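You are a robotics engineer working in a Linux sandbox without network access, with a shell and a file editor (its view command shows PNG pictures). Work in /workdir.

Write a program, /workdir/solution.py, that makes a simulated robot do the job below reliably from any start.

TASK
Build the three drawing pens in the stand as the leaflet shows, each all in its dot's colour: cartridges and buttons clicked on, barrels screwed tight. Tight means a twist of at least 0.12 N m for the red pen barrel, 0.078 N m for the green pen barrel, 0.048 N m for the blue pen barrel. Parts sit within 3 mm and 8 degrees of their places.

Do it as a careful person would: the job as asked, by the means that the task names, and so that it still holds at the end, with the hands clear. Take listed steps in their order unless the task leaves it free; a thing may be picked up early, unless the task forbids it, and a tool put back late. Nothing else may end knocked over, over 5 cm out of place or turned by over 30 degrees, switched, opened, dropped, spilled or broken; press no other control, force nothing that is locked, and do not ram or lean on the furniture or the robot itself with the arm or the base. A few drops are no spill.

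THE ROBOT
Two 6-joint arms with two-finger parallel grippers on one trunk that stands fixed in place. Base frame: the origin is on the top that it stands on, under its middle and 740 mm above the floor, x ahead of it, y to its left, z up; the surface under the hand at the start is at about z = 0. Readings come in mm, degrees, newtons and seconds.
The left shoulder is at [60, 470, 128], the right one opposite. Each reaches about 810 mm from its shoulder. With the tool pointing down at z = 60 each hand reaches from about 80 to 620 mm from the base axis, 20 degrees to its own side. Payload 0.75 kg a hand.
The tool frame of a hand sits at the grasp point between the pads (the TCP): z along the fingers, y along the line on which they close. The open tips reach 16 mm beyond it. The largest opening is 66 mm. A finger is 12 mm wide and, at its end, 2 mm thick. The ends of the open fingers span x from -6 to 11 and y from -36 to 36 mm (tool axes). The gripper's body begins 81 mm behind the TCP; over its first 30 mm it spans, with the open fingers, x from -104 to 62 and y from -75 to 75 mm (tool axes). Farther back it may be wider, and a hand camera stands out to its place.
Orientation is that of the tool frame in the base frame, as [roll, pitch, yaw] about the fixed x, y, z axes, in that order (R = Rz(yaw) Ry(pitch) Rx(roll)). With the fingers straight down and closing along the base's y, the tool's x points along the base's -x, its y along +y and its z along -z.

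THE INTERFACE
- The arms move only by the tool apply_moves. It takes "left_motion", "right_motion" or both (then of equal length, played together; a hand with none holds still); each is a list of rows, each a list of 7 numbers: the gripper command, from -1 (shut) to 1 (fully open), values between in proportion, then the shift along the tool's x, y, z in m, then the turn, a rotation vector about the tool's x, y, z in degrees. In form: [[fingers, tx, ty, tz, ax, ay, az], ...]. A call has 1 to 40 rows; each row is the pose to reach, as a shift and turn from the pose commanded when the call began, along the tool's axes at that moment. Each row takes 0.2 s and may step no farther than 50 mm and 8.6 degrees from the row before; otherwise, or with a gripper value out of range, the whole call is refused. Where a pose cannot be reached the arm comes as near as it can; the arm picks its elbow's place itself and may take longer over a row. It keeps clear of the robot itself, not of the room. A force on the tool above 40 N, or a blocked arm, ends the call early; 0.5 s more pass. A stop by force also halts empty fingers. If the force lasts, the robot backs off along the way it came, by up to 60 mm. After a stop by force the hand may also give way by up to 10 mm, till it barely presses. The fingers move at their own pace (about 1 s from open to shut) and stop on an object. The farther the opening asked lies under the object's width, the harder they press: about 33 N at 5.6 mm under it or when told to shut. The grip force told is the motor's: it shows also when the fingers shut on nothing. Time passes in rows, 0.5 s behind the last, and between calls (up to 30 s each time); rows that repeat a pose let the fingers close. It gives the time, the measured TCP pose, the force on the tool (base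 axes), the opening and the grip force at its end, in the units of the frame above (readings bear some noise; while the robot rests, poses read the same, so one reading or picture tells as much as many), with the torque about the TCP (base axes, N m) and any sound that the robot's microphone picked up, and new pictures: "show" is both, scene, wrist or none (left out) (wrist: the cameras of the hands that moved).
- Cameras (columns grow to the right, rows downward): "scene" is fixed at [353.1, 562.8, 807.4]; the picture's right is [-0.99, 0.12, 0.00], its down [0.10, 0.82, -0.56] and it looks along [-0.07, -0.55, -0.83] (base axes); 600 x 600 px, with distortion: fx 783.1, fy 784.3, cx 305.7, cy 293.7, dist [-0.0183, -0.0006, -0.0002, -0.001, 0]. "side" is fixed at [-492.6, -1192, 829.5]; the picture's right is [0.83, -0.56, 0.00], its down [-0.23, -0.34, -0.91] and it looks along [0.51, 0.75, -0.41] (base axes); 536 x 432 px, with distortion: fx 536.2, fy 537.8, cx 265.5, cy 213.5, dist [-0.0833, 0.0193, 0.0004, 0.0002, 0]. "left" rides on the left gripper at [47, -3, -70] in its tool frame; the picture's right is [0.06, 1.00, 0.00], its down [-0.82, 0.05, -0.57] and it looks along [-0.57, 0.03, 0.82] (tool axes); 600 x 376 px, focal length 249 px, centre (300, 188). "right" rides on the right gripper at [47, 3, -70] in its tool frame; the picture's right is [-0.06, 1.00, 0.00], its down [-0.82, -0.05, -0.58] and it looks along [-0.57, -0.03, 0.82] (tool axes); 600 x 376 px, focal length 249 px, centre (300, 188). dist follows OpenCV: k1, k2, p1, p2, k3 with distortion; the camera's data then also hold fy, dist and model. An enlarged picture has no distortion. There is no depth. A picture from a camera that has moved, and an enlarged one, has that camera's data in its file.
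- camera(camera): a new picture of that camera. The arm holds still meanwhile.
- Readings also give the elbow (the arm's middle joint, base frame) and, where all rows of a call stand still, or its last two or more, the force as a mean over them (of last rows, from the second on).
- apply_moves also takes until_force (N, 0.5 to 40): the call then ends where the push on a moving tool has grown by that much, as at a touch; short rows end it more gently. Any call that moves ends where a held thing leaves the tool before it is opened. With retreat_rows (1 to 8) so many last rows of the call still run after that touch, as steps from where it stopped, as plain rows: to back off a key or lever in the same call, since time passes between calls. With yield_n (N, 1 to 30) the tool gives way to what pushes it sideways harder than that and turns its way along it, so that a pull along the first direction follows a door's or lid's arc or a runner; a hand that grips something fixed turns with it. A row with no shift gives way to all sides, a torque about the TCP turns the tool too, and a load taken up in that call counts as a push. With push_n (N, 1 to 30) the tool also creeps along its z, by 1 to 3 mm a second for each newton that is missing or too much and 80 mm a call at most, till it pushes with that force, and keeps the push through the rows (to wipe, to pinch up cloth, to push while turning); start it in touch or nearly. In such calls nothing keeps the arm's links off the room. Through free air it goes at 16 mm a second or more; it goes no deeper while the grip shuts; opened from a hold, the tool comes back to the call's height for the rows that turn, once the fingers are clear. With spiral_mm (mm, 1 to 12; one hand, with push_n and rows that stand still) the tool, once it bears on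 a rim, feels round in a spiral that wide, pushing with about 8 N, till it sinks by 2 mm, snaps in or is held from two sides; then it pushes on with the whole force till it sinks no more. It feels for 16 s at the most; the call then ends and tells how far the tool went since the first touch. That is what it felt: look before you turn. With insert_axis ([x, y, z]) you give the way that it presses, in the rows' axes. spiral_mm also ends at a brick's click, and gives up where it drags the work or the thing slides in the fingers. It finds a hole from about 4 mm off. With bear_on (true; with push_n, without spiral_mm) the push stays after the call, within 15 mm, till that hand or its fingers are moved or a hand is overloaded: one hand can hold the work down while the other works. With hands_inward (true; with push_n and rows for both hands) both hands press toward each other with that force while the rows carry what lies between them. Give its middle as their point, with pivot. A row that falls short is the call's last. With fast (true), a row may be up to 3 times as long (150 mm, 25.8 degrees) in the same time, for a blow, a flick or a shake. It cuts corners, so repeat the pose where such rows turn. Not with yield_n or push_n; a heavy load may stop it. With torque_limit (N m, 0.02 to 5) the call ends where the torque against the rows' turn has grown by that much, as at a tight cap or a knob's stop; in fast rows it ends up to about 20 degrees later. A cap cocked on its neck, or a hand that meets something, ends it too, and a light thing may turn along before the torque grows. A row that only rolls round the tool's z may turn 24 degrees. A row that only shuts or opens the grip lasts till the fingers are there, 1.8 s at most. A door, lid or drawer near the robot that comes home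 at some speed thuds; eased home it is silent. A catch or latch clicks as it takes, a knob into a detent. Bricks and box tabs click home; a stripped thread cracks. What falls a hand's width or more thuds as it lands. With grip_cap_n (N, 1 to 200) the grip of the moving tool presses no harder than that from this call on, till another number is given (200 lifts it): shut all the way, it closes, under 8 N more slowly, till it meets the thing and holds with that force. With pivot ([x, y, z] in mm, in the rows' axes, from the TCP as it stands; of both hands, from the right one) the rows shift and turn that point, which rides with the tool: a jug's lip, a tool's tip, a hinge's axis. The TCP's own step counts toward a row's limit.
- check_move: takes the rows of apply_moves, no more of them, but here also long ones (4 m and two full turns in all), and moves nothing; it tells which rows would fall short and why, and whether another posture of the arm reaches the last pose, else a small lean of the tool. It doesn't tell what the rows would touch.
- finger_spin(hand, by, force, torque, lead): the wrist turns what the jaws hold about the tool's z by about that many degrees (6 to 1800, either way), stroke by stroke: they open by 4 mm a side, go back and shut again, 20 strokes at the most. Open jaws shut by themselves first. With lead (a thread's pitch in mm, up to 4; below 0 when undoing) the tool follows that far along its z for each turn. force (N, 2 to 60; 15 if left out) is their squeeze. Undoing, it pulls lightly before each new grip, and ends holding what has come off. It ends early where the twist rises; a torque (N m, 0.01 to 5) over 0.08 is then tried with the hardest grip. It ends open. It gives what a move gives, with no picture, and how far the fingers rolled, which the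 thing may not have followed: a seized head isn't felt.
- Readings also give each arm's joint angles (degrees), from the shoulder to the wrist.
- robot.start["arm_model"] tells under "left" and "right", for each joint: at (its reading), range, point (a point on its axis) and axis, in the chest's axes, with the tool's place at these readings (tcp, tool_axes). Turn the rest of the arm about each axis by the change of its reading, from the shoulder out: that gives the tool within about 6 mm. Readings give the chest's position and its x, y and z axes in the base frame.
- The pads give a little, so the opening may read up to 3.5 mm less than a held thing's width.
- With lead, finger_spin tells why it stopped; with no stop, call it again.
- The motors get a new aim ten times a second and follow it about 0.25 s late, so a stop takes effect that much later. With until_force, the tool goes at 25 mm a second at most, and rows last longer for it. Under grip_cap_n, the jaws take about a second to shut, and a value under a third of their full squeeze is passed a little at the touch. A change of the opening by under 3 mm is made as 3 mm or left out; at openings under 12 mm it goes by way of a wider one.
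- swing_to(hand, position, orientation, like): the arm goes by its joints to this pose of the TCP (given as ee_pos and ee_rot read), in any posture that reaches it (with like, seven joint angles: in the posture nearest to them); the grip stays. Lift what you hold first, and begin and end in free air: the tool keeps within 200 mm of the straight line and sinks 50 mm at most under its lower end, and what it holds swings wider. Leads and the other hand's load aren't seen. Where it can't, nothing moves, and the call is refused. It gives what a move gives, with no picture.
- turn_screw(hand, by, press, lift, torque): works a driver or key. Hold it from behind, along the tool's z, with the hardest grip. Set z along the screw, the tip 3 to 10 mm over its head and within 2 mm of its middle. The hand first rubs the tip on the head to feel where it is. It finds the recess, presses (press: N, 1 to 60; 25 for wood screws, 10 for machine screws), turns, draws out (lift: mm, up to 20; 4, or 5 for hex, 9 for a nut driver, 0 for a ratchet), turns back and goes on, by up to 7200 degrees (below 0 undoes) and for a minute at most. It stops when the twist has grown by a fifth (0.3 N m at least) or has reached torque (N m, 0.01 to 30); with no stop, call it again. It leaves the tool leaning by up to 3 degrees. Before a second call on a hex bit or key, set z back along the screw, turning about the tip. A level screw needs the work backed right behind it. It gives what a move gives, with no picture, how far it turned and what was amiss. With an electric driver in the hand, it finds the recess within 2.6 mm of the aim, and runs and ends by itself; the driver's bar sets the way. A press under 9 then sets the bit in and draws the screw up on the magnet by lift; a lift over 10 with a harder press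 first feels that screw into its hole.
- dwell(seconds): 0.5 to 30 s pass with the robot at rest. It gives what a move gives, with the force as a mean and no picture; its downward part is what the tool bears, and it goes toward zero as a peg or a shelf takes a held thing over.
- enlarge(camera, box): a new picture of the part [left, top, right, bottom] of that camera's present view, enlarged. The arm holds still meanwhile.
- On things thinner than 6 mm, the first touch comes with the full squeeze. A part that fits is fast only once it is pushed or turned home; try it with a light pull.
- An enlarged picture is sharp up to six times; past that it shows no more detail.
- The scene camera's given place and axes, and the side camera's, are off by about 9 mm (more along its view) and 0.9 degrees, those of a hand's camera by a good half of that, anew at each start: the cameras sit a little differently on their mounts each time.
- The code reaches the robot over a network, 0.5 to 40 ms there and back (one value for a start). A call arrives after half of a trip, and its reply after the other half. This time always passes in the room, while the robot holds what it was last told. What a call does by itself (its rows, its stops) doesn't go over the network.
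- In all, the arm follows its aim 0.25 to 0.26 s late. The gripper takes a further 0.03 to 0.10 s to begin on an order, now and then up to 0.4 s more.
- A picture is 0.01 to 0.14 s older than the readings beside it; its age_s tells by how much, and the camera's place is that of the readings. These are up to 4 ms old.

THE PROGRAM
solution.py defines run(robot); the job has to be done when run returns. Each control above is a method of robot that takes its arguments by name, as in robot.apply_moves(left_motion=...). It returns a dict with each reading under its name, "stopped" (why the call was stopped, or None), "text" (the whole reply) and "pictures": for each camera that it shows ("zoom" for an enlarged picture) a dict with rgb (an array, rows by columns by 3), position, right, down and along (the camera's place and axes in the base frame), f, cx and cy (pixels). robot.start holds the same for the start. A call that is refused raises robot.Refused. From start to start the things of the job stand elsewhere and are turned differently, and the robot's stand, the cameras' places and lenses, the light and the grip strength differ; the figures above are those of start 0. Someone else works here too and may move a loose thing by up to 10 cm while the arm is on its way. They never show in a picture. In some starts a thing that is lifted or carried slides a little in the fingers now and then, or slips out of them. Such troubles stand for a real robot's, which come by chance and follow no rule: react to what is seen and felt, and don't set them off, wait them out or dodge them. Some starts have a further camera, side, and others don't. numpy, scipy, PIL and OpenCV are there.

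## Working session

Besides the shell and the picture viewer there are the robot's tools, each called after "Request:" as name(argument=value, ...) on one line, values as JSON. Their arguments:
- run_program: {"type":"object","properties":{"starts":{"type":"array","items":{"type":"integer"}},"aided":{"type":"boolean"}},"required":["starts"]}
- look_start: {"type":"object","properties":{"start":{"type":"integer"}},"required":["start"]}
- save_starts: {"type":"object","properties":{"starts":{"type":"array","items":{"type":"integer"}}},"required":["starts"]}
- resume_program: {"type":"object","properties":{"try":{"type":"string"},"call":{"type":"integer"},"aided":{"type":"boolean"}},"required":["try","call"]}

Start 0 reads:
time_s: 0.0
left_ee_pos: [274.0, 316.1, 325.5]
left_ee_rot: [179.7, -0.6, -180.0]
left_force: [-0.2, 0.6, 0.6]
left_moment: [0.0, -0.01, 0.02]
left_opening: 65.9
left_finger_force: 0.2
left_joint angles: [35.6, -14.9, 0.0, 87.0, 0.1, 108.6, 35.6]
left_elbow: [44.2, 480.8, 433.0]
right_ee_pos: [288.2, -18.4, 233.8]
right_ee_rot: [-179.2, -0.6, -179.7]
right_force: [1.0, 0.5, 1.0]
right_moment: [0.02, -0.01, 0.03]
right_opening: 65.9
right_finger_force: 0.1
right_joint angles: [63.1, 36.5, 0.0, 34.1, 0.2, 110.4, 62.9]
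right_elbow: [162.2, -268.0, 334.1]
chest position: [-0.1, 0.0, 127.8]
chest axes: [[1.0, 0.0, 0.0], [0.0, 1.0, 0.0], [0.0, 0.0, 1.0]]
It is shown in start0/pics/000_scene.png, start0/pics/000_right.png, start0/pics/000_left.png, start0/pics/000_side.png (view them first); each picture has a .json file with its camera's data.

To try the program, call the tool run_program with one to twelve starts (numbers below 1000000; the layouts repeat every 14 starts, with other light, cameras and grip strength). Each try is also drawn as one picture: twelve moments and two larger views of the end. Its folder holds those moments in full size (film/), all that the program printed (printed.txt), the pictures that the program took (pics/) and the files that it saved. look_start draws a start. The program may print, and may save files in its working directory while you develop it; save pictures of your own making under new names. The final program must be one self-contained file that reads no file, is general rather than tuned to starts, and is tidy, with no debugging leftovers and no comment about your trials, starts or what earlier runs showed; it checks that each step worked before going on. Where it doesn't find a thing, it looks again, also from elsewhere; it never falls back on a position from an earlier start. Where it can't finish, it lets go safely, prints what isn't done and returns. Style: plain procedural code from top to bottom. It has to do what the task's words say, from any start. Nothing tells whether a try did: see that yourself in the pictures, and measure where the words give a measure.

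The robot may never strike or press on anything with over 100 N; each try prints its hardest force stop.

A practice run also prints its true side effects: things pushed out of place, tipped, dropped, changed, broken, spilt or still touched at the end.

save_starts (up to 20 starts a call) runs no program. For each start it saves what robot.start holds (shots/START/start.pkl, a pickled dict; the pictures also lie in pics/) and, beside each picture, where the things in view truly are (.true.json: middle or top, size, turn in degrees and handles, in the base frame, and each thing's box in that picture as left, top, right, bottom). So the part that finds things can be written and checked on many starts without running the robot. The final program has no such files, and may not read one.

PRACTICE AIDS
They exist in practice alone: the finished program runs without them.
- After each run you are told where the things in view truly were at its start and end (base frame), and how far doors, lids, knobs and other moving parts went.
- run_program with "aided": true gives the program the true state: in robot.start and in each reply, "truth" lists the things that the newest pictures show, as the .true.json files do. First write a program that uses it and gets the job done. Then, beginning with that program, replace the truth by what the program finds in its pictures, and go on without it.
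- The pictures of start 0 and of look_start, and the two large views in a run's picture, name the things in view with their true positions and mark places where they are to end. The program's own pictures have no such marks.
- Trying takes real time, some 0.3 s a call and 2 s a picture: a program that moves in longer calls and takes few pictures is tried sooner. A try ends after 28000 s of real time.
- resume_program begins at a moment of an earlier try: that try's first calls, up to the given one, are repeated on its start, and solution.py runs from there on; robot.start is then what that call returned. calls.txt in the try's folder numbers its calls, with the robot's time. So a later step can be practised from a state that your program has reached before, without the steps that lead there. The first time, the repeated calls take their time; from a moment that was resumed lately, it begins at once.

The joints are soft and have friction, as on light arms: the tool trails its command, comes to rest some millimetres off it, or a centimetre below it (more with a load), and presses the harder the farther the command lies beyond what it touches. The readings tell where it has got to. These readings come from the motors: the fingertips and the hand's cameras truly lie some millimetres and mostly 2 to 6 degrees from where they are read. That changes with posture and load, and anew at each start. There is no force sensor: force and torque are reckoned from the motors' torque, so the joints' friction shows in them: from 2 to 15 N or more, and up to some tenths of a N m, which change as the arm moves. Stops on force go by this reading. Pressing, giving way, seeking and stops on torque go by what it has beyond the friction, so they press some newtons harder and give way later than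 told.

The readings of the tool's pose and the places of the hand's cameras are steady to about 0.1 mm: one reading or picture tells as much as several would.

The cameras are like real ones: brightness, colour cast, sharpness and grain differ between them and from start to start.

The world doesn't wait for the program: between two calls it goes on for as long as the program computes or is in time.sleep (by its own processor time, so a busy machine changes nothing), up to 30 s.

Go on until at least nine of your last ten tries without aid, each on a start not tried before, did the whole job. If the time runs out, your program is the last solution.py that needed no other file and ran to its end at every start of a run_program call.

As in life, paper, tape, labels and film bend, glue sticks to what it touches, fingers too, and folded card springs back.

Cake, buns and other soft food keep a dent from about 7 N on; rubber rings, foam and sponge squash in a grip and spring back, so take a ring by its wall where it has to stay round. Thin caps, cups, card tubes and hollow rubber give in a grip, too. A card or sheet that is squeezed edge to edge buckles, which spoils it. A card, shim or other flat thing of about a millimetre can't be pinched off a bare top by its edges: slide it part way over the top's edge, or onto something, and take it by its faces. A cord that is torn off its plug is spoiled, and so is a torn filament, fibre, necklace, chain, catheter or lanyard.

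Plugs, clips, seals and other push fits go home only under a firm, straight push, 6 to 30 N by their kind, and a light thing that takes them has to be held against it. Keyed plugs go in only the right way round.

```bash
cd /workdir; ls -laR . | head -60; cat start0/pics/*.json; nproc; free -g; python3 -V
```

```text
.:
total 16
drwxr-xr-x  4 agent agent 4096 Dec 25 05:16 .
drwxr-xr-x 22 root  root  4096 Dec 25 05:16 ..
drwxr-xr-x  2 agent agent 4096 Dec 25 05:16 pics
drwxr-xr-x  3 agent agent 4096 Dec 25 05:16 start0

./pics:
total 8
drwxr-xr-x 2 agent agent 4096 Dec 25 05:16 .
drwxr-xr-x 4 agent agent 4096 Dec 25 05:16 ..

./start0:
total 12
drwxr-xr-x 3 agent agent 4096 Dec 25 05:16 .
drwxr-xr-x 4 agent agent 4096 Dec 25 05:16 ..
drwxr-xr-x 2 agent agent 4096 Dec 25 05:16 pics

./start0/pics:
total 1512
drwxr-xr-x 2 agent agent   4096 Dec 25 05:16 .
drwxr-xr-x 3 agent agent   4096 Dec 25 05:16 ..
-rw-r--r-- 1 agent agent    195 Jan  1  1970 000_left.json
-rw-r--r-- 1 agent agent 306962 Jan  1  1970 000_left.png
-rw-r--r-- 1 agent agent    196 Jan  1  1970 000_right.json
-rw-r--r-- 1 agent agent 323770 Jan  1  1970 000_right.png
-rw-r--r-- 1 agent agent    275 Jan  1  1970 000_scene.json
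-rw-r--r-- 1 agent agent 531400 Jan  1  1970 000_scene.png
-rw-r--r-- 1 agent agent    276 Jan  1  1970 000_side.json
-rw-r--r-- 1 agent agent 355525 Jan  1  1970 000_side.png
{"position": [227.9, 313.7, 396.8], "right": [-0.0597, 0.9982, 0.0055], "down": [0.8234, 0.0461, 0.5655], "along": [0.5642, 0.0383, -0.8247], "f": 249.3, "cx": 300.0, "cy": 188.0, "age_s": 0.042}{"position": [239.6, -14.7, 304.3], "right": [0.0541, 0.9984, -0.0152], "down": [0.8235, -0.036, 0.5661], "along": [0.5647, -0.0431, -0.8242], "f": 249.3, "cx": 300.0, "cy": 188.0, "age_s": 0.019}{"position": [353.1, 562.8, 807.4], "right": [-0.9923, 0.1241, 0.0], "down": [0.1031, 0.8238, -0.5574], "along": [-0.0692, -0.5531, -0.8302], "f": 783.1, "cx": 305.7, "cy": 293.7, "fy": 784.3, "dist": [-0.0183, -0.0006, -0.0002, -0.001, 0], "model": "radial", "age_s": 0.027}{"position": [-492.6, -1192.0, 829.5], "right": [0.8286, -0.5598, 0.0], "down": [-0.2323, -0.3438, -0.9099], "along": [0.5094, 0.7539, -0.4149], "f": 536.2, "cx": 265.5, "cy": 213.5, "fy": 537.8, "dist": [-0.0833, 0.0193, 0.0004, 0.0002, 0], "model": "radial", "age_s": 0.044}2
               total        used        free      shared  buff/cache   available
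Mem:               3           0           3           0           0           3
Swap:              0           0           0
Python 3.13.15
```

View /workdir/start0/pics/000_scene.png

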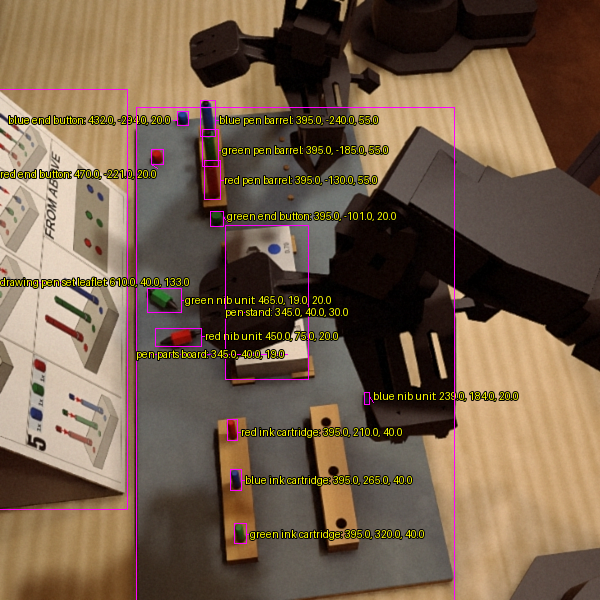

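View /workdir/start0/pics/000_right.png

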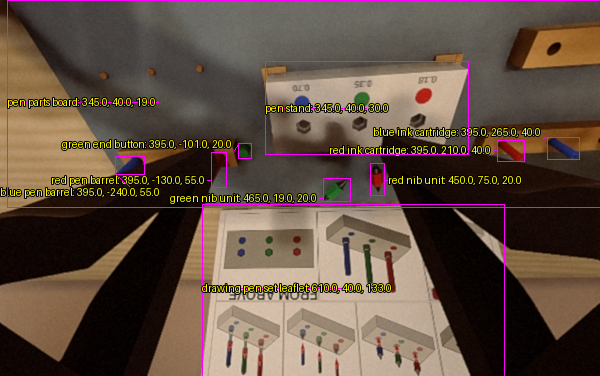

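View /workdir/start0/pics/000_left.png

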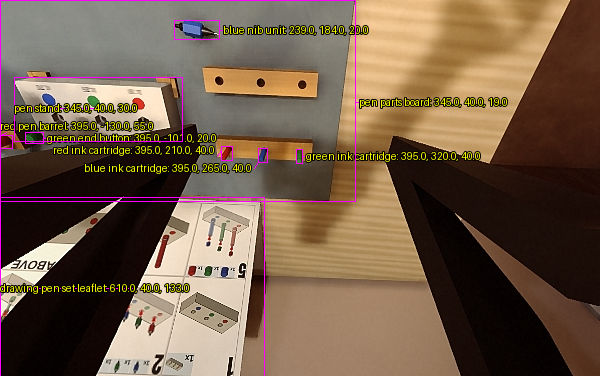

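View /workdir/start0/pics/000_side.png

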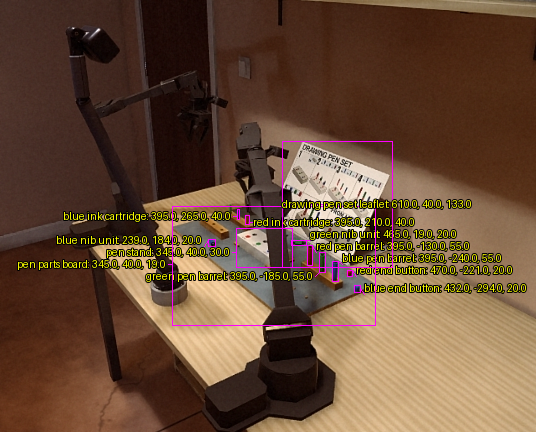

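Request:
save_starts(starts=[0,1,2,3,4,5,6,7,8,9,10,11,12,13])

```text
shots/0: start.pkl, pics/000_scene.true.json, pics/000_right.true.json, pics/000_left.true.json, pics/000_side.true.json
shots/1: start.pkl, pics/000_scene.true.json, pics/000_right.true.json, pics/000_left.true.json, pics/000_side.true.json
shots/2: start.pkl, pics/000_scene.true.json, pics/000_right.true.json, pics/000_left.true.json, pics/000_side.true.json
shots/3: start.pkl, pics/000_scene.true.json, pics/000_right.true.json, pics/000_left.true.json, pics/000_side.true.json
shots/4: start.pkl, pics/000_scene.true.json, pics/000_right.true.json, pics/000_left.true.json, pics/000_side.true.json
shots/5: start.pkl, pics/000_scene.true.json, pics/000_right.true.json, pics/000_left.true.json, pics/000_side.true.json
shots/6: start.pkl, pics/000_scene.true.json, pics/000_right.true.json, pics/000_left.true.json, pics/000_side.true.json
shots/7: start.pkl, pics/000_scene.true.json, pics/000_right.true.json, pics/000_left.true.json, pics/000_side.true.json
shots/8: start.pkl, pics/000_scene.true.json, pics/000_right.true.json, pics/000_left.true.json, pics/000_side.true.json
shots/9: start.pkl, pics/000_scene.true.json, pics/000_right.true.json, pics/000_left.true.json, pics/000_side.true.json
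shots/10: start.pkl, pics/000_scene.true.json, pics/000_right.true.json, pics/000_left.true.json, pics/000_side.true.json
shots/11: start.pkl, pics/000_scene.true.json, pics/000_right.true.json, pics/000_left.true.json, pics/000_side.true.json
shots/12: start.pkl, pics/000_scene.true.json, pics/000_right.true.json, pics/000_left.true.json, pics/000_side.true.json
shots/13: start.pkl, pics/000_scene.true.json, pics/000_right.true.json, pics/000_left.true.json, pics/000_side.true.json
```

```bash
cd /workdir; ls -R shots | head -40; pip list 2>/dev/null
```

```text
shots:
0
1
10
11
12
13
2
3
4
5
6
7
8
9

shots/0:
pics
start.pkl

shots/0/pics:
000_left.json
000_left.png
000_left.true.json
000_right.json
000_right.png
000_right.true.json
000_scene.json
000_scene.png
000_scene.true.json
000_side.json
000_side.png
000_side.true.json

shots/1:
pics
start.pkl

shots/1/pics:
000_left.json
```

```bash
cd /workdir; cat shots/0/pics/000_scene.true.json; echo; python3 -c "
import pickle,pprint
d=pickle.load(open('shots/0/start.pkl','rb'))
for k,v in d.items():
    if k=='pictures':
        for c,p in v.items(): print(c,{a:(b if a!='rgb' else b.shape) for a,b in p.items()})
    else: print(k,':',v)
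"; python3 -c "
import numpy,scipy,cv2,PIL;print(numpy.__version__,scipy.__version__,cv2.__version__,PIL.__version__)
import matplotlib"
```

```text
{"time_s": 0.0, "things": [{"name": "red nib unit", "centre": [450.0, 75.0, 20.0], "size": [15.0, 17.0, 55.0], "yaw": 11.0, "tilt": 90, "foot_top_z": [12.0, 27.0], "box": [155, 328, 201, 346]}, {"name": "green nib unit", "centre": [465.0, 19.0, 20.0], "size": [15.0, 17.0, 55.0], "yaw": 137.0, "tilt": 90, "foot_top_z": [12.0, 27.0], "box": [147, 288, 181, 312]}, {"name": "blue nib unit", "centre": [239.0, 184.0, 20.0], "size": [15.0, 17.0, 55.0], "yaw": 83.0, "tilt": 90, "foot_top_z": [12.0, 27.0], "box": [364, 392, 369, 404]}, {"name": "red ink cartridge", "centre": [395.0, 210.0, 40.0], "size": [9.0, 9.0, 48.0], "yaw": -90.0, "tilt": 0, "foot_top_z": [16.0, 64.0], "box": [227, 419, 237, 440]}, {"name": "red pen barrel", "centre": [395.0, -130.0, 55.0], "size": [14.0, 14.0, 78.0], "yaw": -90.0, "tilt": 0, "foot_top_z": [16.0, 94.0], "box": [204, 160, 220, 199]}, {"name": "red end button", "centre": [470.0, -221.0, 20.0], "size": [14.0, 14.0, 15.0], "yaw": 113.0, "tilt": 0, "foot_top_z": [12.0, 27.0], "box": [151, 149, 163, 164]}, {"name": "green ink cartridge", "centre": [395.0, 320.0, 40.0], "size": [9.0, 9.0, 48.0], "yaw": -90.0, "tilt": 0, "foot_top_z": [16.0, 64.0], "box": [234, 523, 246, 543]}, {"name": "green pen barrel", "centre": [395.0, -185.0, 55.0], "size": [14.0, 14.0, 78.0], "yaw": -90.0, "tilt": 0, "foot_top_z": [16.0, 94.0], "box": [202, 129, 218, 166]}, {"name": "green end button", "centre": [395.0, -101.0, 20.0], "size": [14.0, 14.0, 15.0], "yaw": 107.0, "tilt": 0, "foot_top_z": [12.0, 27.0], "box": [210, 211, 223, 226]}, {"name": "blue ink cartridge", "centre": [395.0, 265.0, 40.0], "size": [9.0, 9.0, 48.0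], "yaw": -90.0, "tilt": 0, "foot_top_z": [16.0, 64.0], "box": [230, 469, 241, 490]}, {"name": "blue pen barrel", "centre": [395.0, -240.0, 55.0], "size": [14.0, 14.0, 78.0], "yaw": -90.0, "tilt": 0, "foot_top_z": [16.0, 94.0], "box": [200, 100, 215, 136]}, {"name": "blue end button", "centre": [432.0, -294.0, 20.0], "size": [14.0, 14.0, 15.0], "yaw": 47.0, "tilt": 0, "foot_top_z": [12.0, 27.0], "box": [177, 111, 188, 125]}, {"name": "pen stand", "centre": [345.0, 40.0, 30.0], "size": [190.0, 80.0, 36.0], "yaw": -90.0, "tilt": 0, "foot_top_z": [12.0, 48.0], "box": [225, 225, 308, 379]}, {"name": "pen parts board", "centre": [345.0, 40.0, 19.0], "size": [680.0, 310.0, 38.0], "yaw": -90.0, "tilt": 0, "foot_top_z": [0.0, 38.0], "box": [136, 107, 454, 603]}, {"name": "drawing pen set leaflet", "centre": [610.0, 40.0, 133.0], "size": [420.0, 193.0, 265.0], "yaw": -90.0, "tilt": 0, "foot_top_z": [0.0, 265.0], "box": [-3, 89, 127, 509]}]}
stopped : None
text : time_s: 0.0
left_ee_pos: [274.0, 316.1, 325.5]
left_ee_rot: [179.7, -0.6, -180.0]
left_force: [-0.2, 0.6, 0.6]
left_moment: [0.0, -0.01, 0.02]
left_opening: 65.9
left_finger_force: 0.2
left_joint angles: [35.6, -14.9, 0.0, 87.0, 0.1, 108.6, 35.6]
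left_elbow: [44.2, 480.8, 433.0]
right_ee_pos: [288.2, -18.4, 233.8]
right_ee_rot: [-179.2, -0.6, -179.7]
right_force: [1.0, 0.5, 1.0]
right_moment: [0.02, -0.01, 0.03]
right_opening: 65.9
right_finger_force: 0.1
right_joint angles: [63.1, 36.5, 0.0, 34.1, 0.2, 110.4, 62.9]
right_elbow: [162.2, -268.0, 334.1]
chest position: [-0.1, 0.0, 127.8]
chest axes: [[1.0, 0.0, 0.0], [0.0, 1.0, 0.0], [0.0, 0.0, 1.0]]
time_s : 0.0
left_ee_pos : [274.0, 316.1, 325.5]
left_ee_rot : [179.7, -0.6, -180.0]
left_force : [-0.2, 0.6, 0.6]
left_moment : [0.0, -0.01, 0.02]
left_opening : 65.9
left_finger_force : 0.2
left_joint angles : [35.6, -14.9, 0.0, 87.0, 0.1, 108.6, 35.6]
left_elbow : [44.2, 480.8, 433.0]
right_ee_pos : [288.2, -18.4, 233.8]
right_ee_rot : [-179.2, -0.6, -179.7]
right_force : [1.0, 0.5, 1.0]
right_moment : [0.02, -0.01, 0.03]
right_opening : 65.9
right_finger_force : 0.1
right_joint angles : [63.1, 36.5, 0.0, 34.1, 0.2, 110.4, 62.9]
right_elbow : [162.2, -268.0, 334.1]
chest position : [-0.1, 0.0, 127.8]
chest axes : [[1.0, 0.0, 0.0], [0.0, 1.0, 0.0], [0.0, 0.0, 1.0]]
scene {'position': array([353.1, 562.8, 807.4]), 'right': array([-0.9923,  0.1241,  0.    ]), 'down': array([ 0.1031,  0.8238, -0.5574]), 'along': array([-0.0692, -0.5531, -0.8302]), 'f': 783.1, 'cx': 305.7, 'cy': 293.7, 'fy': 784.3, 'dist': array([-0.0183, -0.0006, -0.0002, -0.001 ,  0.    ]), 'model': 'radial', 'age_s': 0.027, 'rgb': (600, 600, 3)}
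right {'position': array([239.6, -14.7, 304.3]), 'right': array([ 0.0541,  0.9984, -0.0152]), 'down': array([ 0.8235, -0.036 ,  0.5661]), 'along': array([ 0.5647, -0.0431, -0.8242]), 'f': 249.3, 'cx': 300.0, 'cy': 188.0, 'age_s': 0.019, 'rgb': (376, 600, 3)}
left {'position': array([227.9, 313.7, 396.8]), 'right': array([-0.0597,  0.9982,  0.0055]), 'down': array([0.8234, 0.0461, 0.5655]), 'along': array([ 0.5642,  0.0383, -0.8247]), 'f': 249.3, 'cx': 300.0, 'cy': 188.0, 'age_s': 0.042, 'rgb': (376, 600, 3)}
side {'position': array([ -492.6, -1192. ,   829.5]), 'right': array([ 0.8286, -0.5598,  0.    ]), 'down': array([-0.2323, -0.3438, -0.9099]), 'along': array([ 0.5094,  0.7539, -0.4149]), 'f': 536.2, 'cx': 265.5, 'cy': 213.5, 'fy': 537.8, 'dist': array([-0.0833,  0.0193,  0.0004,  0.0002,  0.    ]), 'model': 'radial', 'age_s': 0.044, 'rgb': (432, 536, 3)}
arm_model : {'left': {'at': [35.65, -14.89, 0.0, 87.02, 0.12, 108.59, 35.62], 'range': [[-175.0, 175.0], [-104.0, 70.0], [0.0, 0.0], [2.0, 178.0], [-175.0, 175.0], [-105.0, 126.0], [-175.0, 175.0]], 'point': [[60.0, 470.0, -48.0], [60.0, 470.0, 0.0], [60.0, 470.0, 0.0], [44.1, 481.4, 305.3], [198.8, 370.4, 366.6], [276.2, 315.0, 397.3], [275.0, 315.6, 292.6]], 'axis': [[0.0, 0.0, -1.0], [0.5828, 0.8126, 0.0], [0.0, 0.0, 0.0], [0.5828, 0.8126, 0.0], [-0.7734, 0.5547, -0.3068], [0.5833, 0.8123, -0.002], [0.0113, -0.0057, 0.9999]], 'slides': [False, False, False, False, False, False, False], 'tcp': [274.0, 316.1, 197.6], 'tool_axes': [[-0.9999, 0.0003, 0.0105], [0.0003, 1.0, 0.0057], [-0.0105, 0.0057, -0.9999]]}, 'right': {'at': [63.13, 36.48, 0.0, 34.1, 0.21, 110.4, 62.87], 'range': [[-175.0, 175.0], [-104.0, 70.0], [0.0, 0.0], [2.0, 178.0], [-175.0, 175.0], [-105.0, 126.0], [-175.0, 175.0]], 'point': [[60.0, -470.0,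 -48.0], [60.0, -470.0, 0.0], [60.0, -470.0, 0.0], [162.2, -268.2, 205.9], [247.5, -99.9, 272.4], [290.1, -15.8, 305.6], [289.0, -17.2, 200.9]], 'axis': [[0.0, 0.0, 1.0], [-0.8921, 0.4519, 0.0], [0.0, 0.0, 0.0], [-0.8921, 0.4519, 0.0], [0.4262, 0.8413, 0.3326], [-0.8926, 0.4508, 0.0034], [-0.0107, -0.0136, -0.9998]], 'slides': [False, False, False, False, False, False, False], 'tcp': [288.0, -18.5, 105.9], 'tool_axes': [[-0.9999, -0.0049, 0.01], [-0.0051, 0.9999, -0.0136], [-0.01, -0.0136, -0.9999]]}}
2.3.5 1.16.1 4.12.0 12.3.0Traceback (most recent call last):
  File "<string>", line 3, in <module>
    import matplotlib
ModuleNotFoundError: No module named 'matplotlib'
```

```bash
cd /workdir; mkdir -p v; python3 -c "
from PIL import Image
for g in range(3):
    im=Image.new('RGB',(1800,1200))
    for i in range(6):
        s=g*6+i
        if s>13: break
        im.paste(Image.open(f'shots/{s}/pics/000_scene.png'),((i%3)*600,(i//3)*600))
    im.save(f'v/scenes{g}.png')
"
```

```text
(no output)
```

View /workdir/v/scenes0.png

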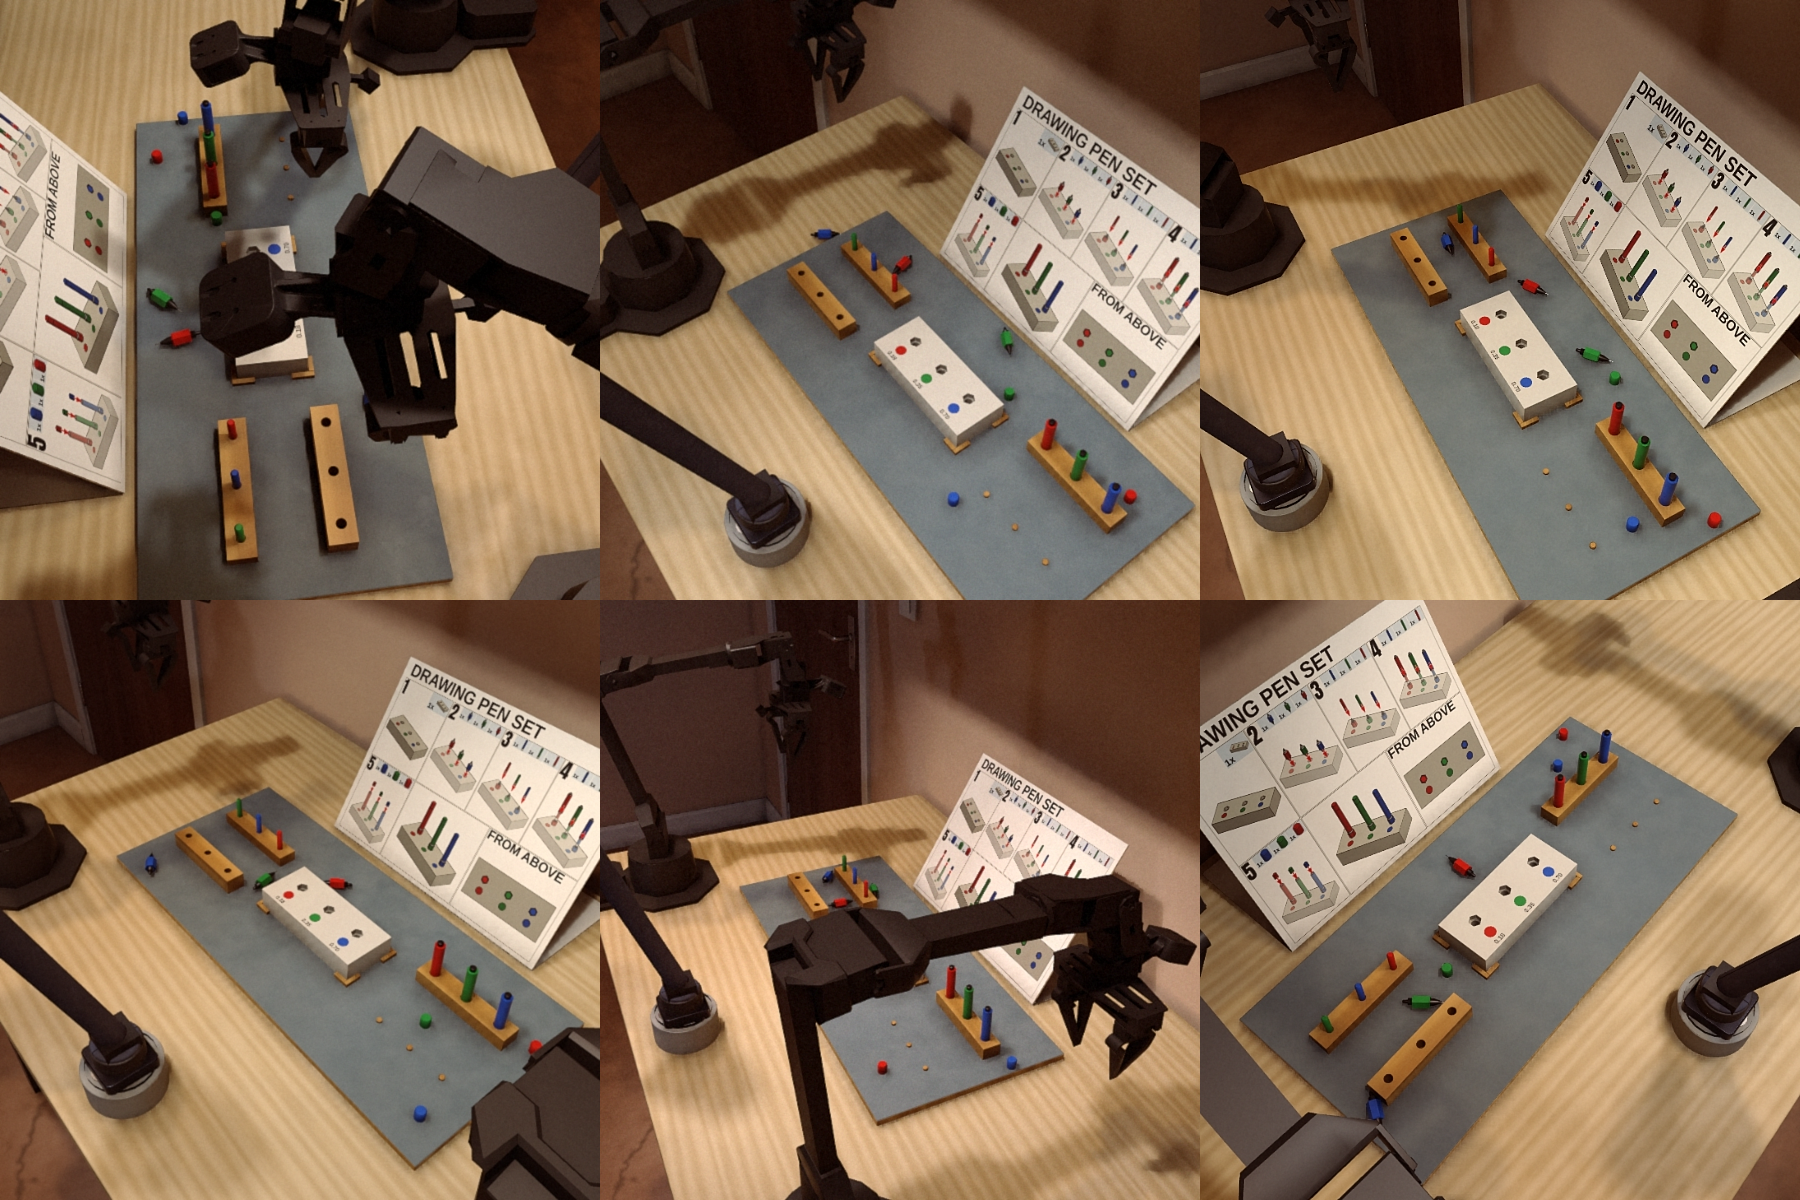

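View /workdir/v/scenes1.png

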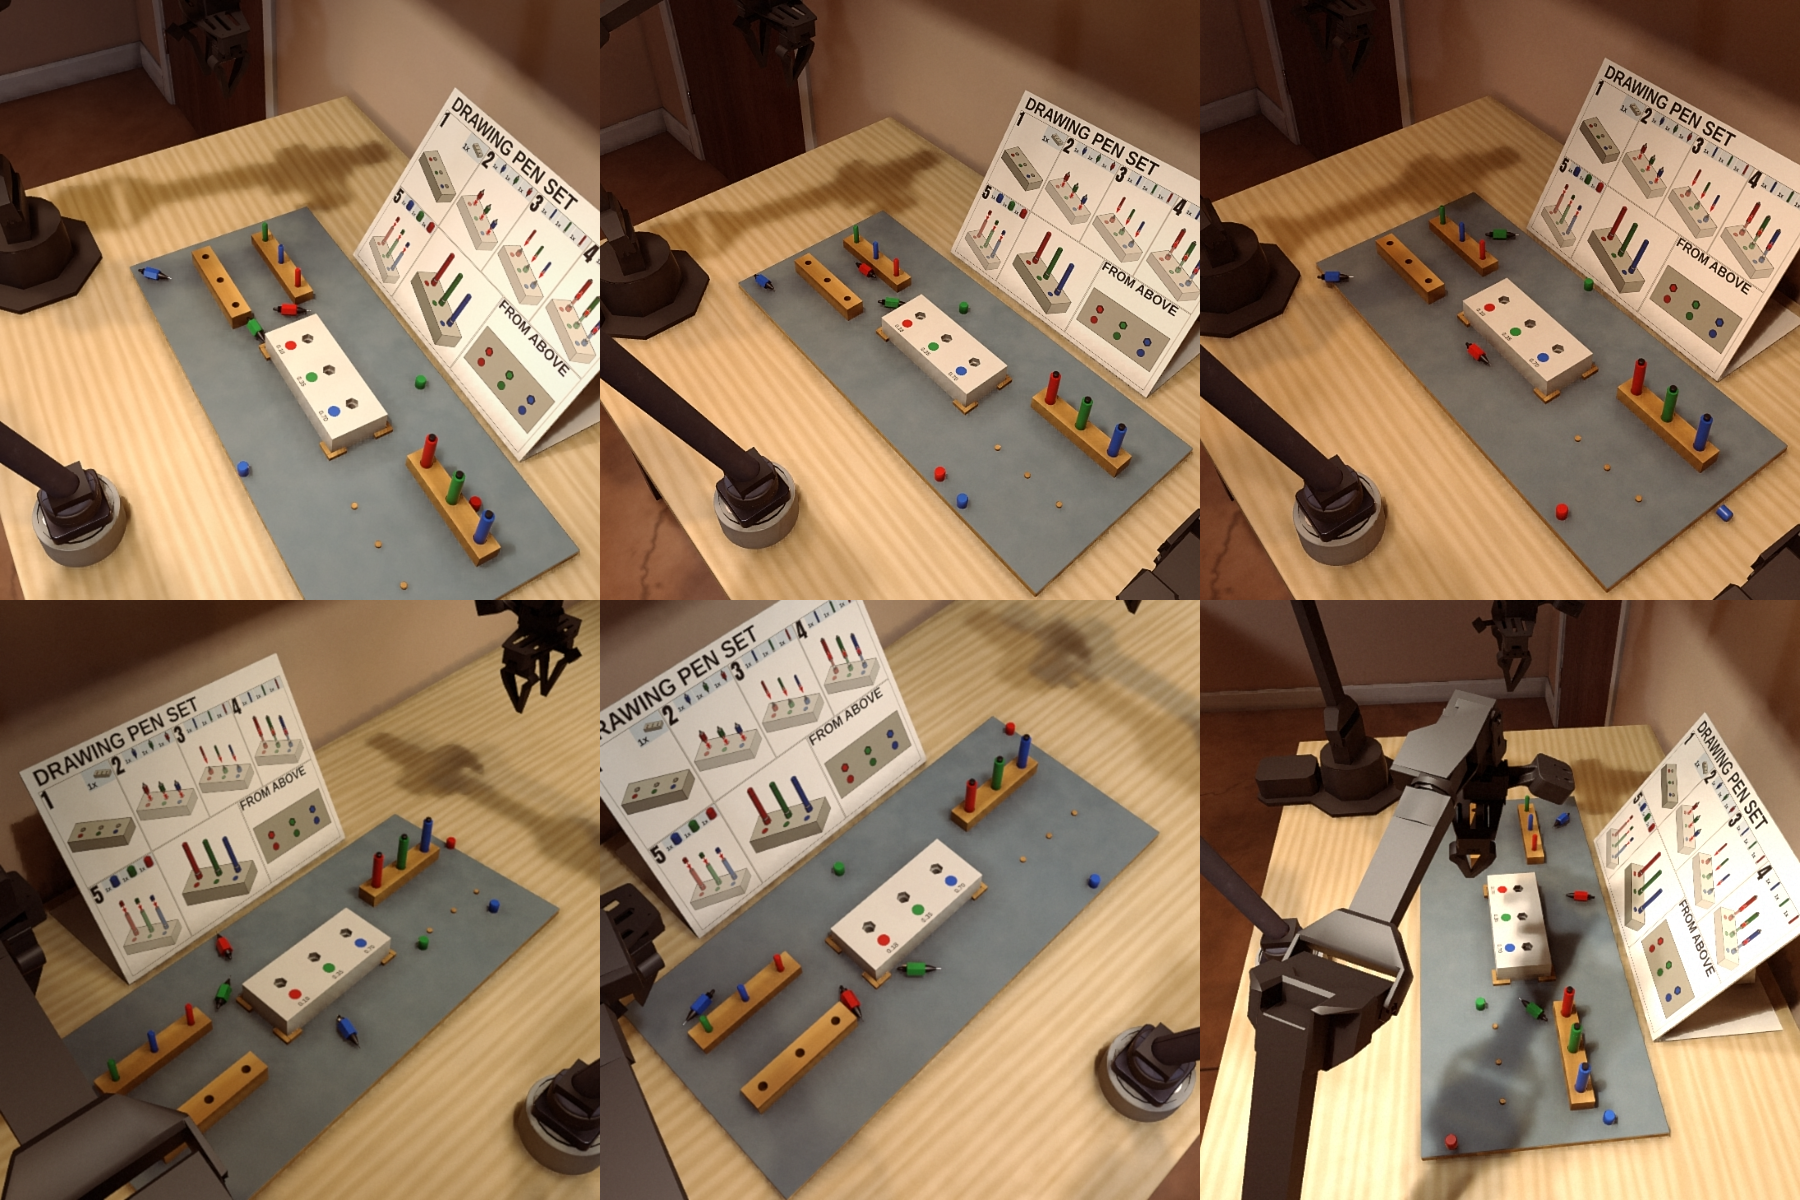

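```bash
cd /workdir; python3 -c "
import json,glob,pickle
for s in range(14):
    T={}
    for f in glob.glob(f'shots/{s}/pics/*.true.json'):
        for t in json.load(open(f))['things']: T[t['name']]=t
    d=pickle.load(open(f'shots/{s}/start.pkl','rb'))
    print('---',s,list(d['pictures']),d['left_ee_pos'],d['left_ee_rot'],d['right_ee_pos'],d['right_ee_rot'],d['chest position'],d['pictures']['scene']['position'],d['pictures']['scene']['f'],d['pictures']['left']['f'],d['pictures']['right']['f'])
    def g(n):
        t=T.get(n)
        return '?' if t is None else '%d,%d,%d/%d'%(*t['centre'],t['yaw'])
    print('  stand',g('pen stand'),'board',g('pen parts board'),'leaf',g('drawing pen set leaflet'))
    for k in ['nib unit','ink cartridge','pen barrel','end button']:
        print('  ',k,[g(c+' '+k) for c in ['red','green','blue']])
"
```

```text
--- 0 ['scene', 'right', 'left', 'side'] [274.0, 316.1, 325.5] [179.7, -0.6, -180.0] [288.2, -18.4, 233.8] [-179.2, -0.6, -179.7] [-0.1, 0.0, 127.8] [353.1 562.8 807.4] 783.1 249.3 249.3
  stand 345,40,30/-90 board 345,40,19/-90 leaf 610,40,133/-90
   nib unit ['450,75,20/11', '465,19,20/137', '239,184,20/83']
   ink cartridge ['395,210,40/-90', '395,320,40/-90', '395,265,40/-90']
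   pen barrel ['395,-130,55/-90', '395,-185,55/-90', '395,-240,55/-90']
   end button ['470,-221,20/113', '395,-101,20/107', '432,-294,20/47']
--- 1 ['scene', 'right', 'left', 'side'] [395.8, 438.1, 260.6] [179.8, -0.8, 180.0] [395.8, -469.8, 203.5] [-179.9, -0.8, -179.7] [0.2, -0.1, 128.0] [ -99.1 -442.4  916.2] 790.3 249.3 249.3
  stand ? board ? leaf ?
   nib unit ['389,254,20/-163', '424,36,20/-122', '337,396,8/-124']
   ink cartridge ['345,210,40/-90', '345,320,40/-90', '345,265,40/-90']
   pen barrel ['345,-130,55/-90', '345,-185,55/-90', '345,-240,55/-90']
   end button ['387,-243,20/93', '366,-34,20/45', '205,-112,20/12']
--- 2 ['scene', 'right', 'left', 'side'] [238.4, 344.3, 350.0] [179.6, -0.5, 180.0] [395.5, -470.6, 203.4] [-179.8, -0.8, -179.8] [-0.0, 0.0, 127.8] [  23.2 -529.6  883.6] 767.7 249.3 249.3
  stand ? board ? leaf ?
   nib unit ['432,145,20/-61', '444,-8,20/-52', '358,292,20/-102']
   ink cartridge ['395,210,40/-90', '395,320,40/-90', '395,265,40/-90']
   pen barrel ['395,-130,55/-90', '395,-185,55/-90', '395,-240,55/-90']
   end button ['438,-284,20/-98', '448,-54,20/-60', '349,-242,20/-50']
--- 3 ['scene', 'right', 'left', 'side'] [328.9, 444.8, 258.2] [179.9, -0.7, 180.0] [395.3, -470.7, 203.3] [-179.8, -0.8, 179.9] [0.1, 0.1, 128.2] [-152.7 -526.8  782.9] 738.1 249.3 249.3
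  stand ? board ? leaf ?
   nib unit ['416,100,20/135', '339,174,20/11', '222,320,20/57']
   ink cartridge ['395,210,40/-90', '395,320,40/-90', '395,265,40/-90']
   pen barrel ['395,-130,55/-90', '395,-185,55/-90', '395,-240,55/-90']
   end button ['413,-286,20/52', '337,-171,20/-13', '237,-260,20/-31']
--- 4 ['scene', 'right', 'left', 'side'] [321.9, 404.9, 270.1] [179.9, -0.7, -179.9] [395.5, -469.6, 203.6] [179.9, -0.7, 179.9] [-0.0, 0.0, 128.1] [-119.3 -994.6  848.2] 794.9 249.3 249.3
  stand 345,40,30/-90 board 345,40,19/-90 leaf ?
   nib unit ['350,223,20/-5', '424,237,20/-105', '363,330,20/47']
   ink cartridge ['395,210,40/-90', '395,320,40/-90', '395,265,40/-90']
   pen barrel ['395,-130,55/-90', '395,-185,55/-90', '395,-240,55/-90']
   end button ['236,-217,20/10', '412,71,20/78', '412,-289,20/96']
--- 5 ['scene', 'right', 'left', 'side'] [351.8, 447.9, 311.1] [179.9, -0.8, -179.9] [395.7, -469.3, 203.5] [-180.0, -0.7, -179.9] [-0.0, -0.1, 128.0] [-50.7 472.1 919. ] 794.9 249.3 249.3
  stand ? board ? leaf ?
   nib unit ['388,34,20/-1', '286,217,20/-142', '233,356,20/148']
   ink cartridge ['345,210,40/-90', '345,320,40/-90', '345,265,40/-90']
   pen barrel ['345,-130,55/-90', '345,-185,55/-90', '345,-240,55/-90']
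   end button ['430,-255,20/-173', '294,166,20/-116', '397,-198,20/-90']
--- 6 ['scene', 'right', 'left', 'side'] [372.0, 409.0, 279.0] [179.8, -0.8, 180.0] [395.6, -470.5, 203.8] [-179.8, -0.8, 180.0] [0.1, 0.1, 128.0] [  17.6 -515.5  886. ] 794.9 249.3 249.3
  stand 345,40,30/-90 board ? leaf ?
   nib unit ['369,179,20/-32', '305,162,26/60', '218,338,20/-47']
   ink cartridge ['395,210,40/-90', '395,320,40/-90', '395,265,40/-90']
   pen barrel ['395,-130,55/-90', '395,-185,55/-90', '395,-240,55/-90']
   end button ['422,-197,20/-174', '464,-16,20/88', '197,-26,20/155']
--- 7 ['scene', 'right', 'left', 'side'] [333.6, 405.1, 339.8] [179.8, -0.7, 179.9] [395.7, -469.7, 203.4] [-179.9, -0.7, -179.8] [0.1, -0.0, 127.9] [-147.3 -477.5  846.2] 722.2 249.3 249.3
  stand ? board ? leaf ?
   nib unit ['369,263,20/113', '357,168,20/-49', '222,343,20/-82']
   ink cartridge ['395,210,40/-90', '395,320,40/-90', '395,265,40/-90']
   pen barrel ['395,-130,55/-90', '395,-185,55/-90', '395,-240,55/-90']
   end button ['206,-113,20/179', '436,90,20/-30', '202,-160,20/-157']
--- 8 ['scene', 'right', 'left', 'side'] [293.7, 443.6, 316.8] [179.9, -0.6, -179.9] [395.4, -470.7, 203.5] [-179.9, -0.8, -179.9] [0.1, 0.2, 128.1] [-148.6 -506.9  837.9] 794.9 249.3 249.3
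  stand ? board ? leaf ?
   nib unit ['277,109,20/-87', '461,297,20/-40', '196,372,20/-17']
   ink cartridge ['395,260,40/-90', '395,370,40/-90', '395,315,40/-90']
   pen barrel ['395,-80,55/-90', '395,-135,55/-90', '395,-190,55/-90']
   end button ['209,-150,20/63', '493,122,20/89', '365,-264,7/179']
--- 9 ['scene', 'right', 'left', 'side'] [337.1, 436.6, 300.7] [179.9, -0.6, -179.9] [395.5, -469.3, 203.4] [-180.0, -0.8, -179.8] [0.0, -0.0, 128.0] [-102.   526.7  796.3] 778.2 249.3 249.3
  stand ? board ? leaf ?
   nib unit ['472,93,20/-20', '410,145,20/-59', '256,78,20/162']
   ink cartridge ['395,210,40/-90', '395,320,40/-90', '395,265,40/-90']
   pen barrel ['395,-130,55/-90', '395,-185,55/-90', '395,-240,55/-90']
   end button ['385,-296,20/77', '284,-101,20/83', '257,-228,20/161']
--- 10 ['scene', 'right', 'left', 'side'] [346.2, 398.9, 288.1] [179.8, -0.7, -179.9] [395.6, -469.8, 203.2] [-179.9, -0.8, -180.0] [0.1, -0.1, 128.1] [-14.1 407.8 910.5] 794.9 249.3 249.3
  stand 345,40,30/-90 board ? leaf ?
   nib unit ['304,177,20/167', '279,87,20/-136', '431,310,20/100']
   ink cartridge ['395,210,40/-90', '395,320,40/-90', '395,265,40/-90']
   pen barrel ['395,-130,55/-90', '395,-185,55/-90', '395,-240,55/-90']
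   end button ['459,-292,20/-100', '457,57,20/146', '204,-167,20/161']
--- 11 ['scene', 'right', 'left', 'side'] [366.9, 383.7, 276.2] [179.7, -0.7, 179.9] [287.9, -14.9, 236.7] [-179.4, -0.3, -179.7] [0.2, -0.1, 127.9] [ 257.4 -569.5  760.9] 591.9 249.3 249.3
  stand 345,40,30/-90 board 345,40,19/-90 leaf 610,40,133/-90
   nib unit ['456,100,20/168', '351,-111,20/131', '458,297,20/-135']
   ink cartridge ['395,210,40/-90', '395,320,40/-90', '395,265,40/-90']
   pen barrel ['395,-130,55/-90', '395,-185,55/-90', '395,-240,55/-90']
   end button ['228,-287,20/13', '277,-95,20/-147', '426,-276,20/-73']
--- 12 ['scene', 'right', 'left', 'side'] [348.9, 427.5, 277.6] [179.8, -0.7, -180.0] [395.9, -469.2, 203.7] [180.0, -0.7, -179.7] [0.1, -0.0, 128.0] [ -87.8 -501.   844.5] 701.4 249.3 249.3
  stand ? board ? leaf ?
   nib unit ['490,245,20/179', '439,18,20/-167', '272,64,20/-41']
   ink cartridge ['395,210,40/-90', '395,320,40/-90', '395,265,40/-90']
   pen barrel ['395,-130,55/-90', '395,-185,55/-90', '395,-240,55/-90']
   end button ['447,-295,20/-47', '439,108,20/3', '477,-200,20/103']
--- 13 ['scene', 'right', 'left', 'side'] [348.4, 415.1, 263.7] [179.7, -0.7, 179.9] [395.7, -469.3, 203.2] [179.8, -0.8, 179.9] [0.0, 0.0, 127.9] [-174.4 -461.4  865.6] 710.3 249.3 249.3
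  stand 295,40,30/-90 board ? leaf ?
   nib unit ['377,169,20/-31', '278,-96,20/-131', '205,300,20/123']
   ink cartridge ['345,210,40/-90', '345,320,40/-90', '345,265,40/-90']
   pen barrel ['345,-130,55/-90', '345,-185,55/-90', '345,-240,55/-90']
   end button ['147,-249,20/15', '403,-122,20/-43', '250,-283,20/-65']
```

```bash
cd /workdir; cat > solution.py <<'EOF'
import numpy as np
def run(robot):
    print([k for k in dir(robot) if not k.startswith('_')])
    print(robot.start.get('truth'))
    for box in ([20,50,350,380],[30,180,140,290],[120,140,230,250],[180,120,280,220],[230,80,330,180],[80,260,190,370],[160,220,280,340],[240,180,340,280],
                [190,310,290,410],[270,340,370,440],[300,300,400,400],[350,200,460,310],[90,390,220,520],[410,270,510,370]):
        r=robot.enlarge(camera='scene',box=box)
        print(r['text'], {k:(v if k!='rgb' else v.shape) for k,v in r['pictures']['zoom'].items()})
EOF
```

```text
(no output)
```

Request:
run_program(starts=[9], aided=true)

```text
start 9: the program ran to its end; ended at 0 s after 14 calls; force stops 0; side effects: none; picture: runs/002_start9/film.png
truly, at the start (base frame, mm): red nib unit middle [472.0, 93.0, 20.0], turned -20.0 degrees; green nib unit middle [410.0, 145.0, 20.0], turned -59.0 degrees; blue nib unit middle [256.0, 78.0, 20.0], turned 162.0 degrees; red ink cartridge middle [395.0, 210.0, 40.0], turned -90.0 degrees; red pen barrel middle [395.0, -130.0, 55.0], turned -90.0 degrees; red end button middle [385.0, -296.0, 20.0], turned 77.0 degrees; green ink cartridge middle [395.0, 320.0, 40.0], turned -90.0 degrees; green pen barrel middle [395.0, -185.0, 55.0], turned -90.0 degrees; green end button middle [284.0, -101.0, 20.0], turned 83.0 degrees; blue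 ink cartridge middle [395.0, 265.0, 40.0], turned -90.0 degrees; blue pen barrel middle [395.0, -240.0, 55.0], turned -90.0 degrees; blue end button middle [257.0, -228.0, 20.0], turned 161.0 degrees
truly, at the end (base frame, mm): red nib unit middle [472.0, 93.0, 20.0], turned -20.0 degrees; green nib unit middle [410.0, 145.0, 20.0], turned -59.0 degrees; blue nib unit middle [256.0, 78.0, 20.0], turned 162.0 degrees; red ink cartridge middle [395.0, 210.0, 40.0], turned -90.0 degrees; red pen barrel middle [395.0, -130.0, 55.0], turned -90.0 degrees; red end button middle [385.0, -296.0, 20.0], turned 77.0 degrees; green ink cartridge middle [395.0, 320.0, 40.0], turned -90.0 degrees; green pen barrel middle [395.0, -185.0, 55.0], turned -90.0 degrees; green end button middle [284.0, -101.0, 20.0], turned 83.0 degrees; blue ink cartridge middle [395.0, 265.0, 40.0], turned -90.0 degrees; blue pen barrel middle [395.0, -240.0, 55.0], turned -90.0 degrees; blue end button middle [257.0, -228.0, 20.0], turned 161.0 degrees
4235.2, 'cx': 1229.5, 'cy': 183.8, 'age_s': 0.098, 'rgb': (600, 600, 3)}
5.00 times; it has an f, cx and cy of its own {'position': array([-102. ,  526.7,  796.3]), 'right': array([-0.7107, -0.7035,  0.    ]), 'down': array([-0.4865,  0.4915, -0.7223]), 'along': array([ 0.5081, -0.5134, -0.6915]), 'f': 3889.5, 'cx': 728.3, 'cy': 368.2, 'age_s': 0.108, 'rgb': (600, 600, 3)}
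6.00 times; it has an f, cx and cy of its own {'position': array([-102. ,  526.7,  796.3]), 'right': array([-0.7107, -0.7035,  0.    ]), 'down': array([-0.4865,  0.4915, -0.7223]), 'along': array([ 0.5081, -0.5134, -0.6915]), 'f': 4667.4, 'cx': 394.0, 'cy': 681.4, 'age_s': 0.061, 'rgb': (600, 600, 3)}
6.00 times; it has an f, cx and cy of its own {'position': array([-102. ,  526.7,  796.3]), 'right': array([-0.7107, -0.7035,  0.    ]), 'down': array([-0.4865,  0.4915, -0.7223]), 'along': array([ 0.5081, -0.5134, -0.6915]), 'f': 4667.4, 'cx': 694.2, 'cy': -97.4, 'age_s': 0.081, 'rgb': (600, 600, 3)}
5.99 times; it has an f, cx and cy of its own {'position': array([-102. ,  526.7,  796.3]), 'right': array([-0.7107, -0.7035,  0.    ]), 'down': array([-0.4865,  0.4915, -0.7223]), 'along': array([ 0.5081, -0.5134, -0.6915]), 'f': 4663.6, 'cx': 214.0, 'cy': -276.9, 'age_s': 0.101, 'rgb': (600, 600, 3)}
5.99 times; it has an f, cx and cy of its own {'position': array([-102. ,  526.7,  796.3]), 'right': array([-0.7107, -0.7035,  0.    ]), 'down': array([-0.4865,  0.4915, -0.7223]), 'along': array([ 0.5081, -0.5134, -0.6915]), 'f': 4663.6, 'cx': 34.0, 'cy': -37.1, 'age_s': 0.054, 'rgb': (600, 600, 3)}
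5.44 times; it has an f, cx and cy of its own {'position': array([-102. ,  526.7,  796.3]), 'right': array([-0.7107, -0.7035,  0.    ]), 'down': array([-0.4865,  0.4915, -0.7223]), 'along': array([ 0.5081, -0.5134, -0.6915]), 'f': 4235.2, 'cx': -241.1, 'cy': 510.5, 'age_s': 0.074, 'rgb': (600, 600, 3)}
4.60 times; it has an f, cx and cy of its own {'position': array([-102. ,  526.7,  796.3]), 'right': array([-0.7107, -0.7035,  0.    ]), 'down': array([-0.4865,  0.4915, -0.7223]), 'along': array([ 0.5081, -0.5134, -0.6915]), 'f': 3580.1, 'cx': 994.2, 'cy': -442.5, 'age_s': 0.094, 'rgb': (600, 600, 3)}
5.98 times; it has an f, cx and cy of its own {'position': array([-102. ,  526.7,  796.3]), 'right': array([-0.7107, -0.7035,  0.    ]), 'down': array([-0.4865,  0.4915, -0.7223]), 'along': array([ 0.5081, -0.5134, -0.6915]), 'f': 4652.1, 'cx': -624.2, 'cy': 142.6, 'age_s': 0.048, 'rgb': (600, 600, 3)}
```

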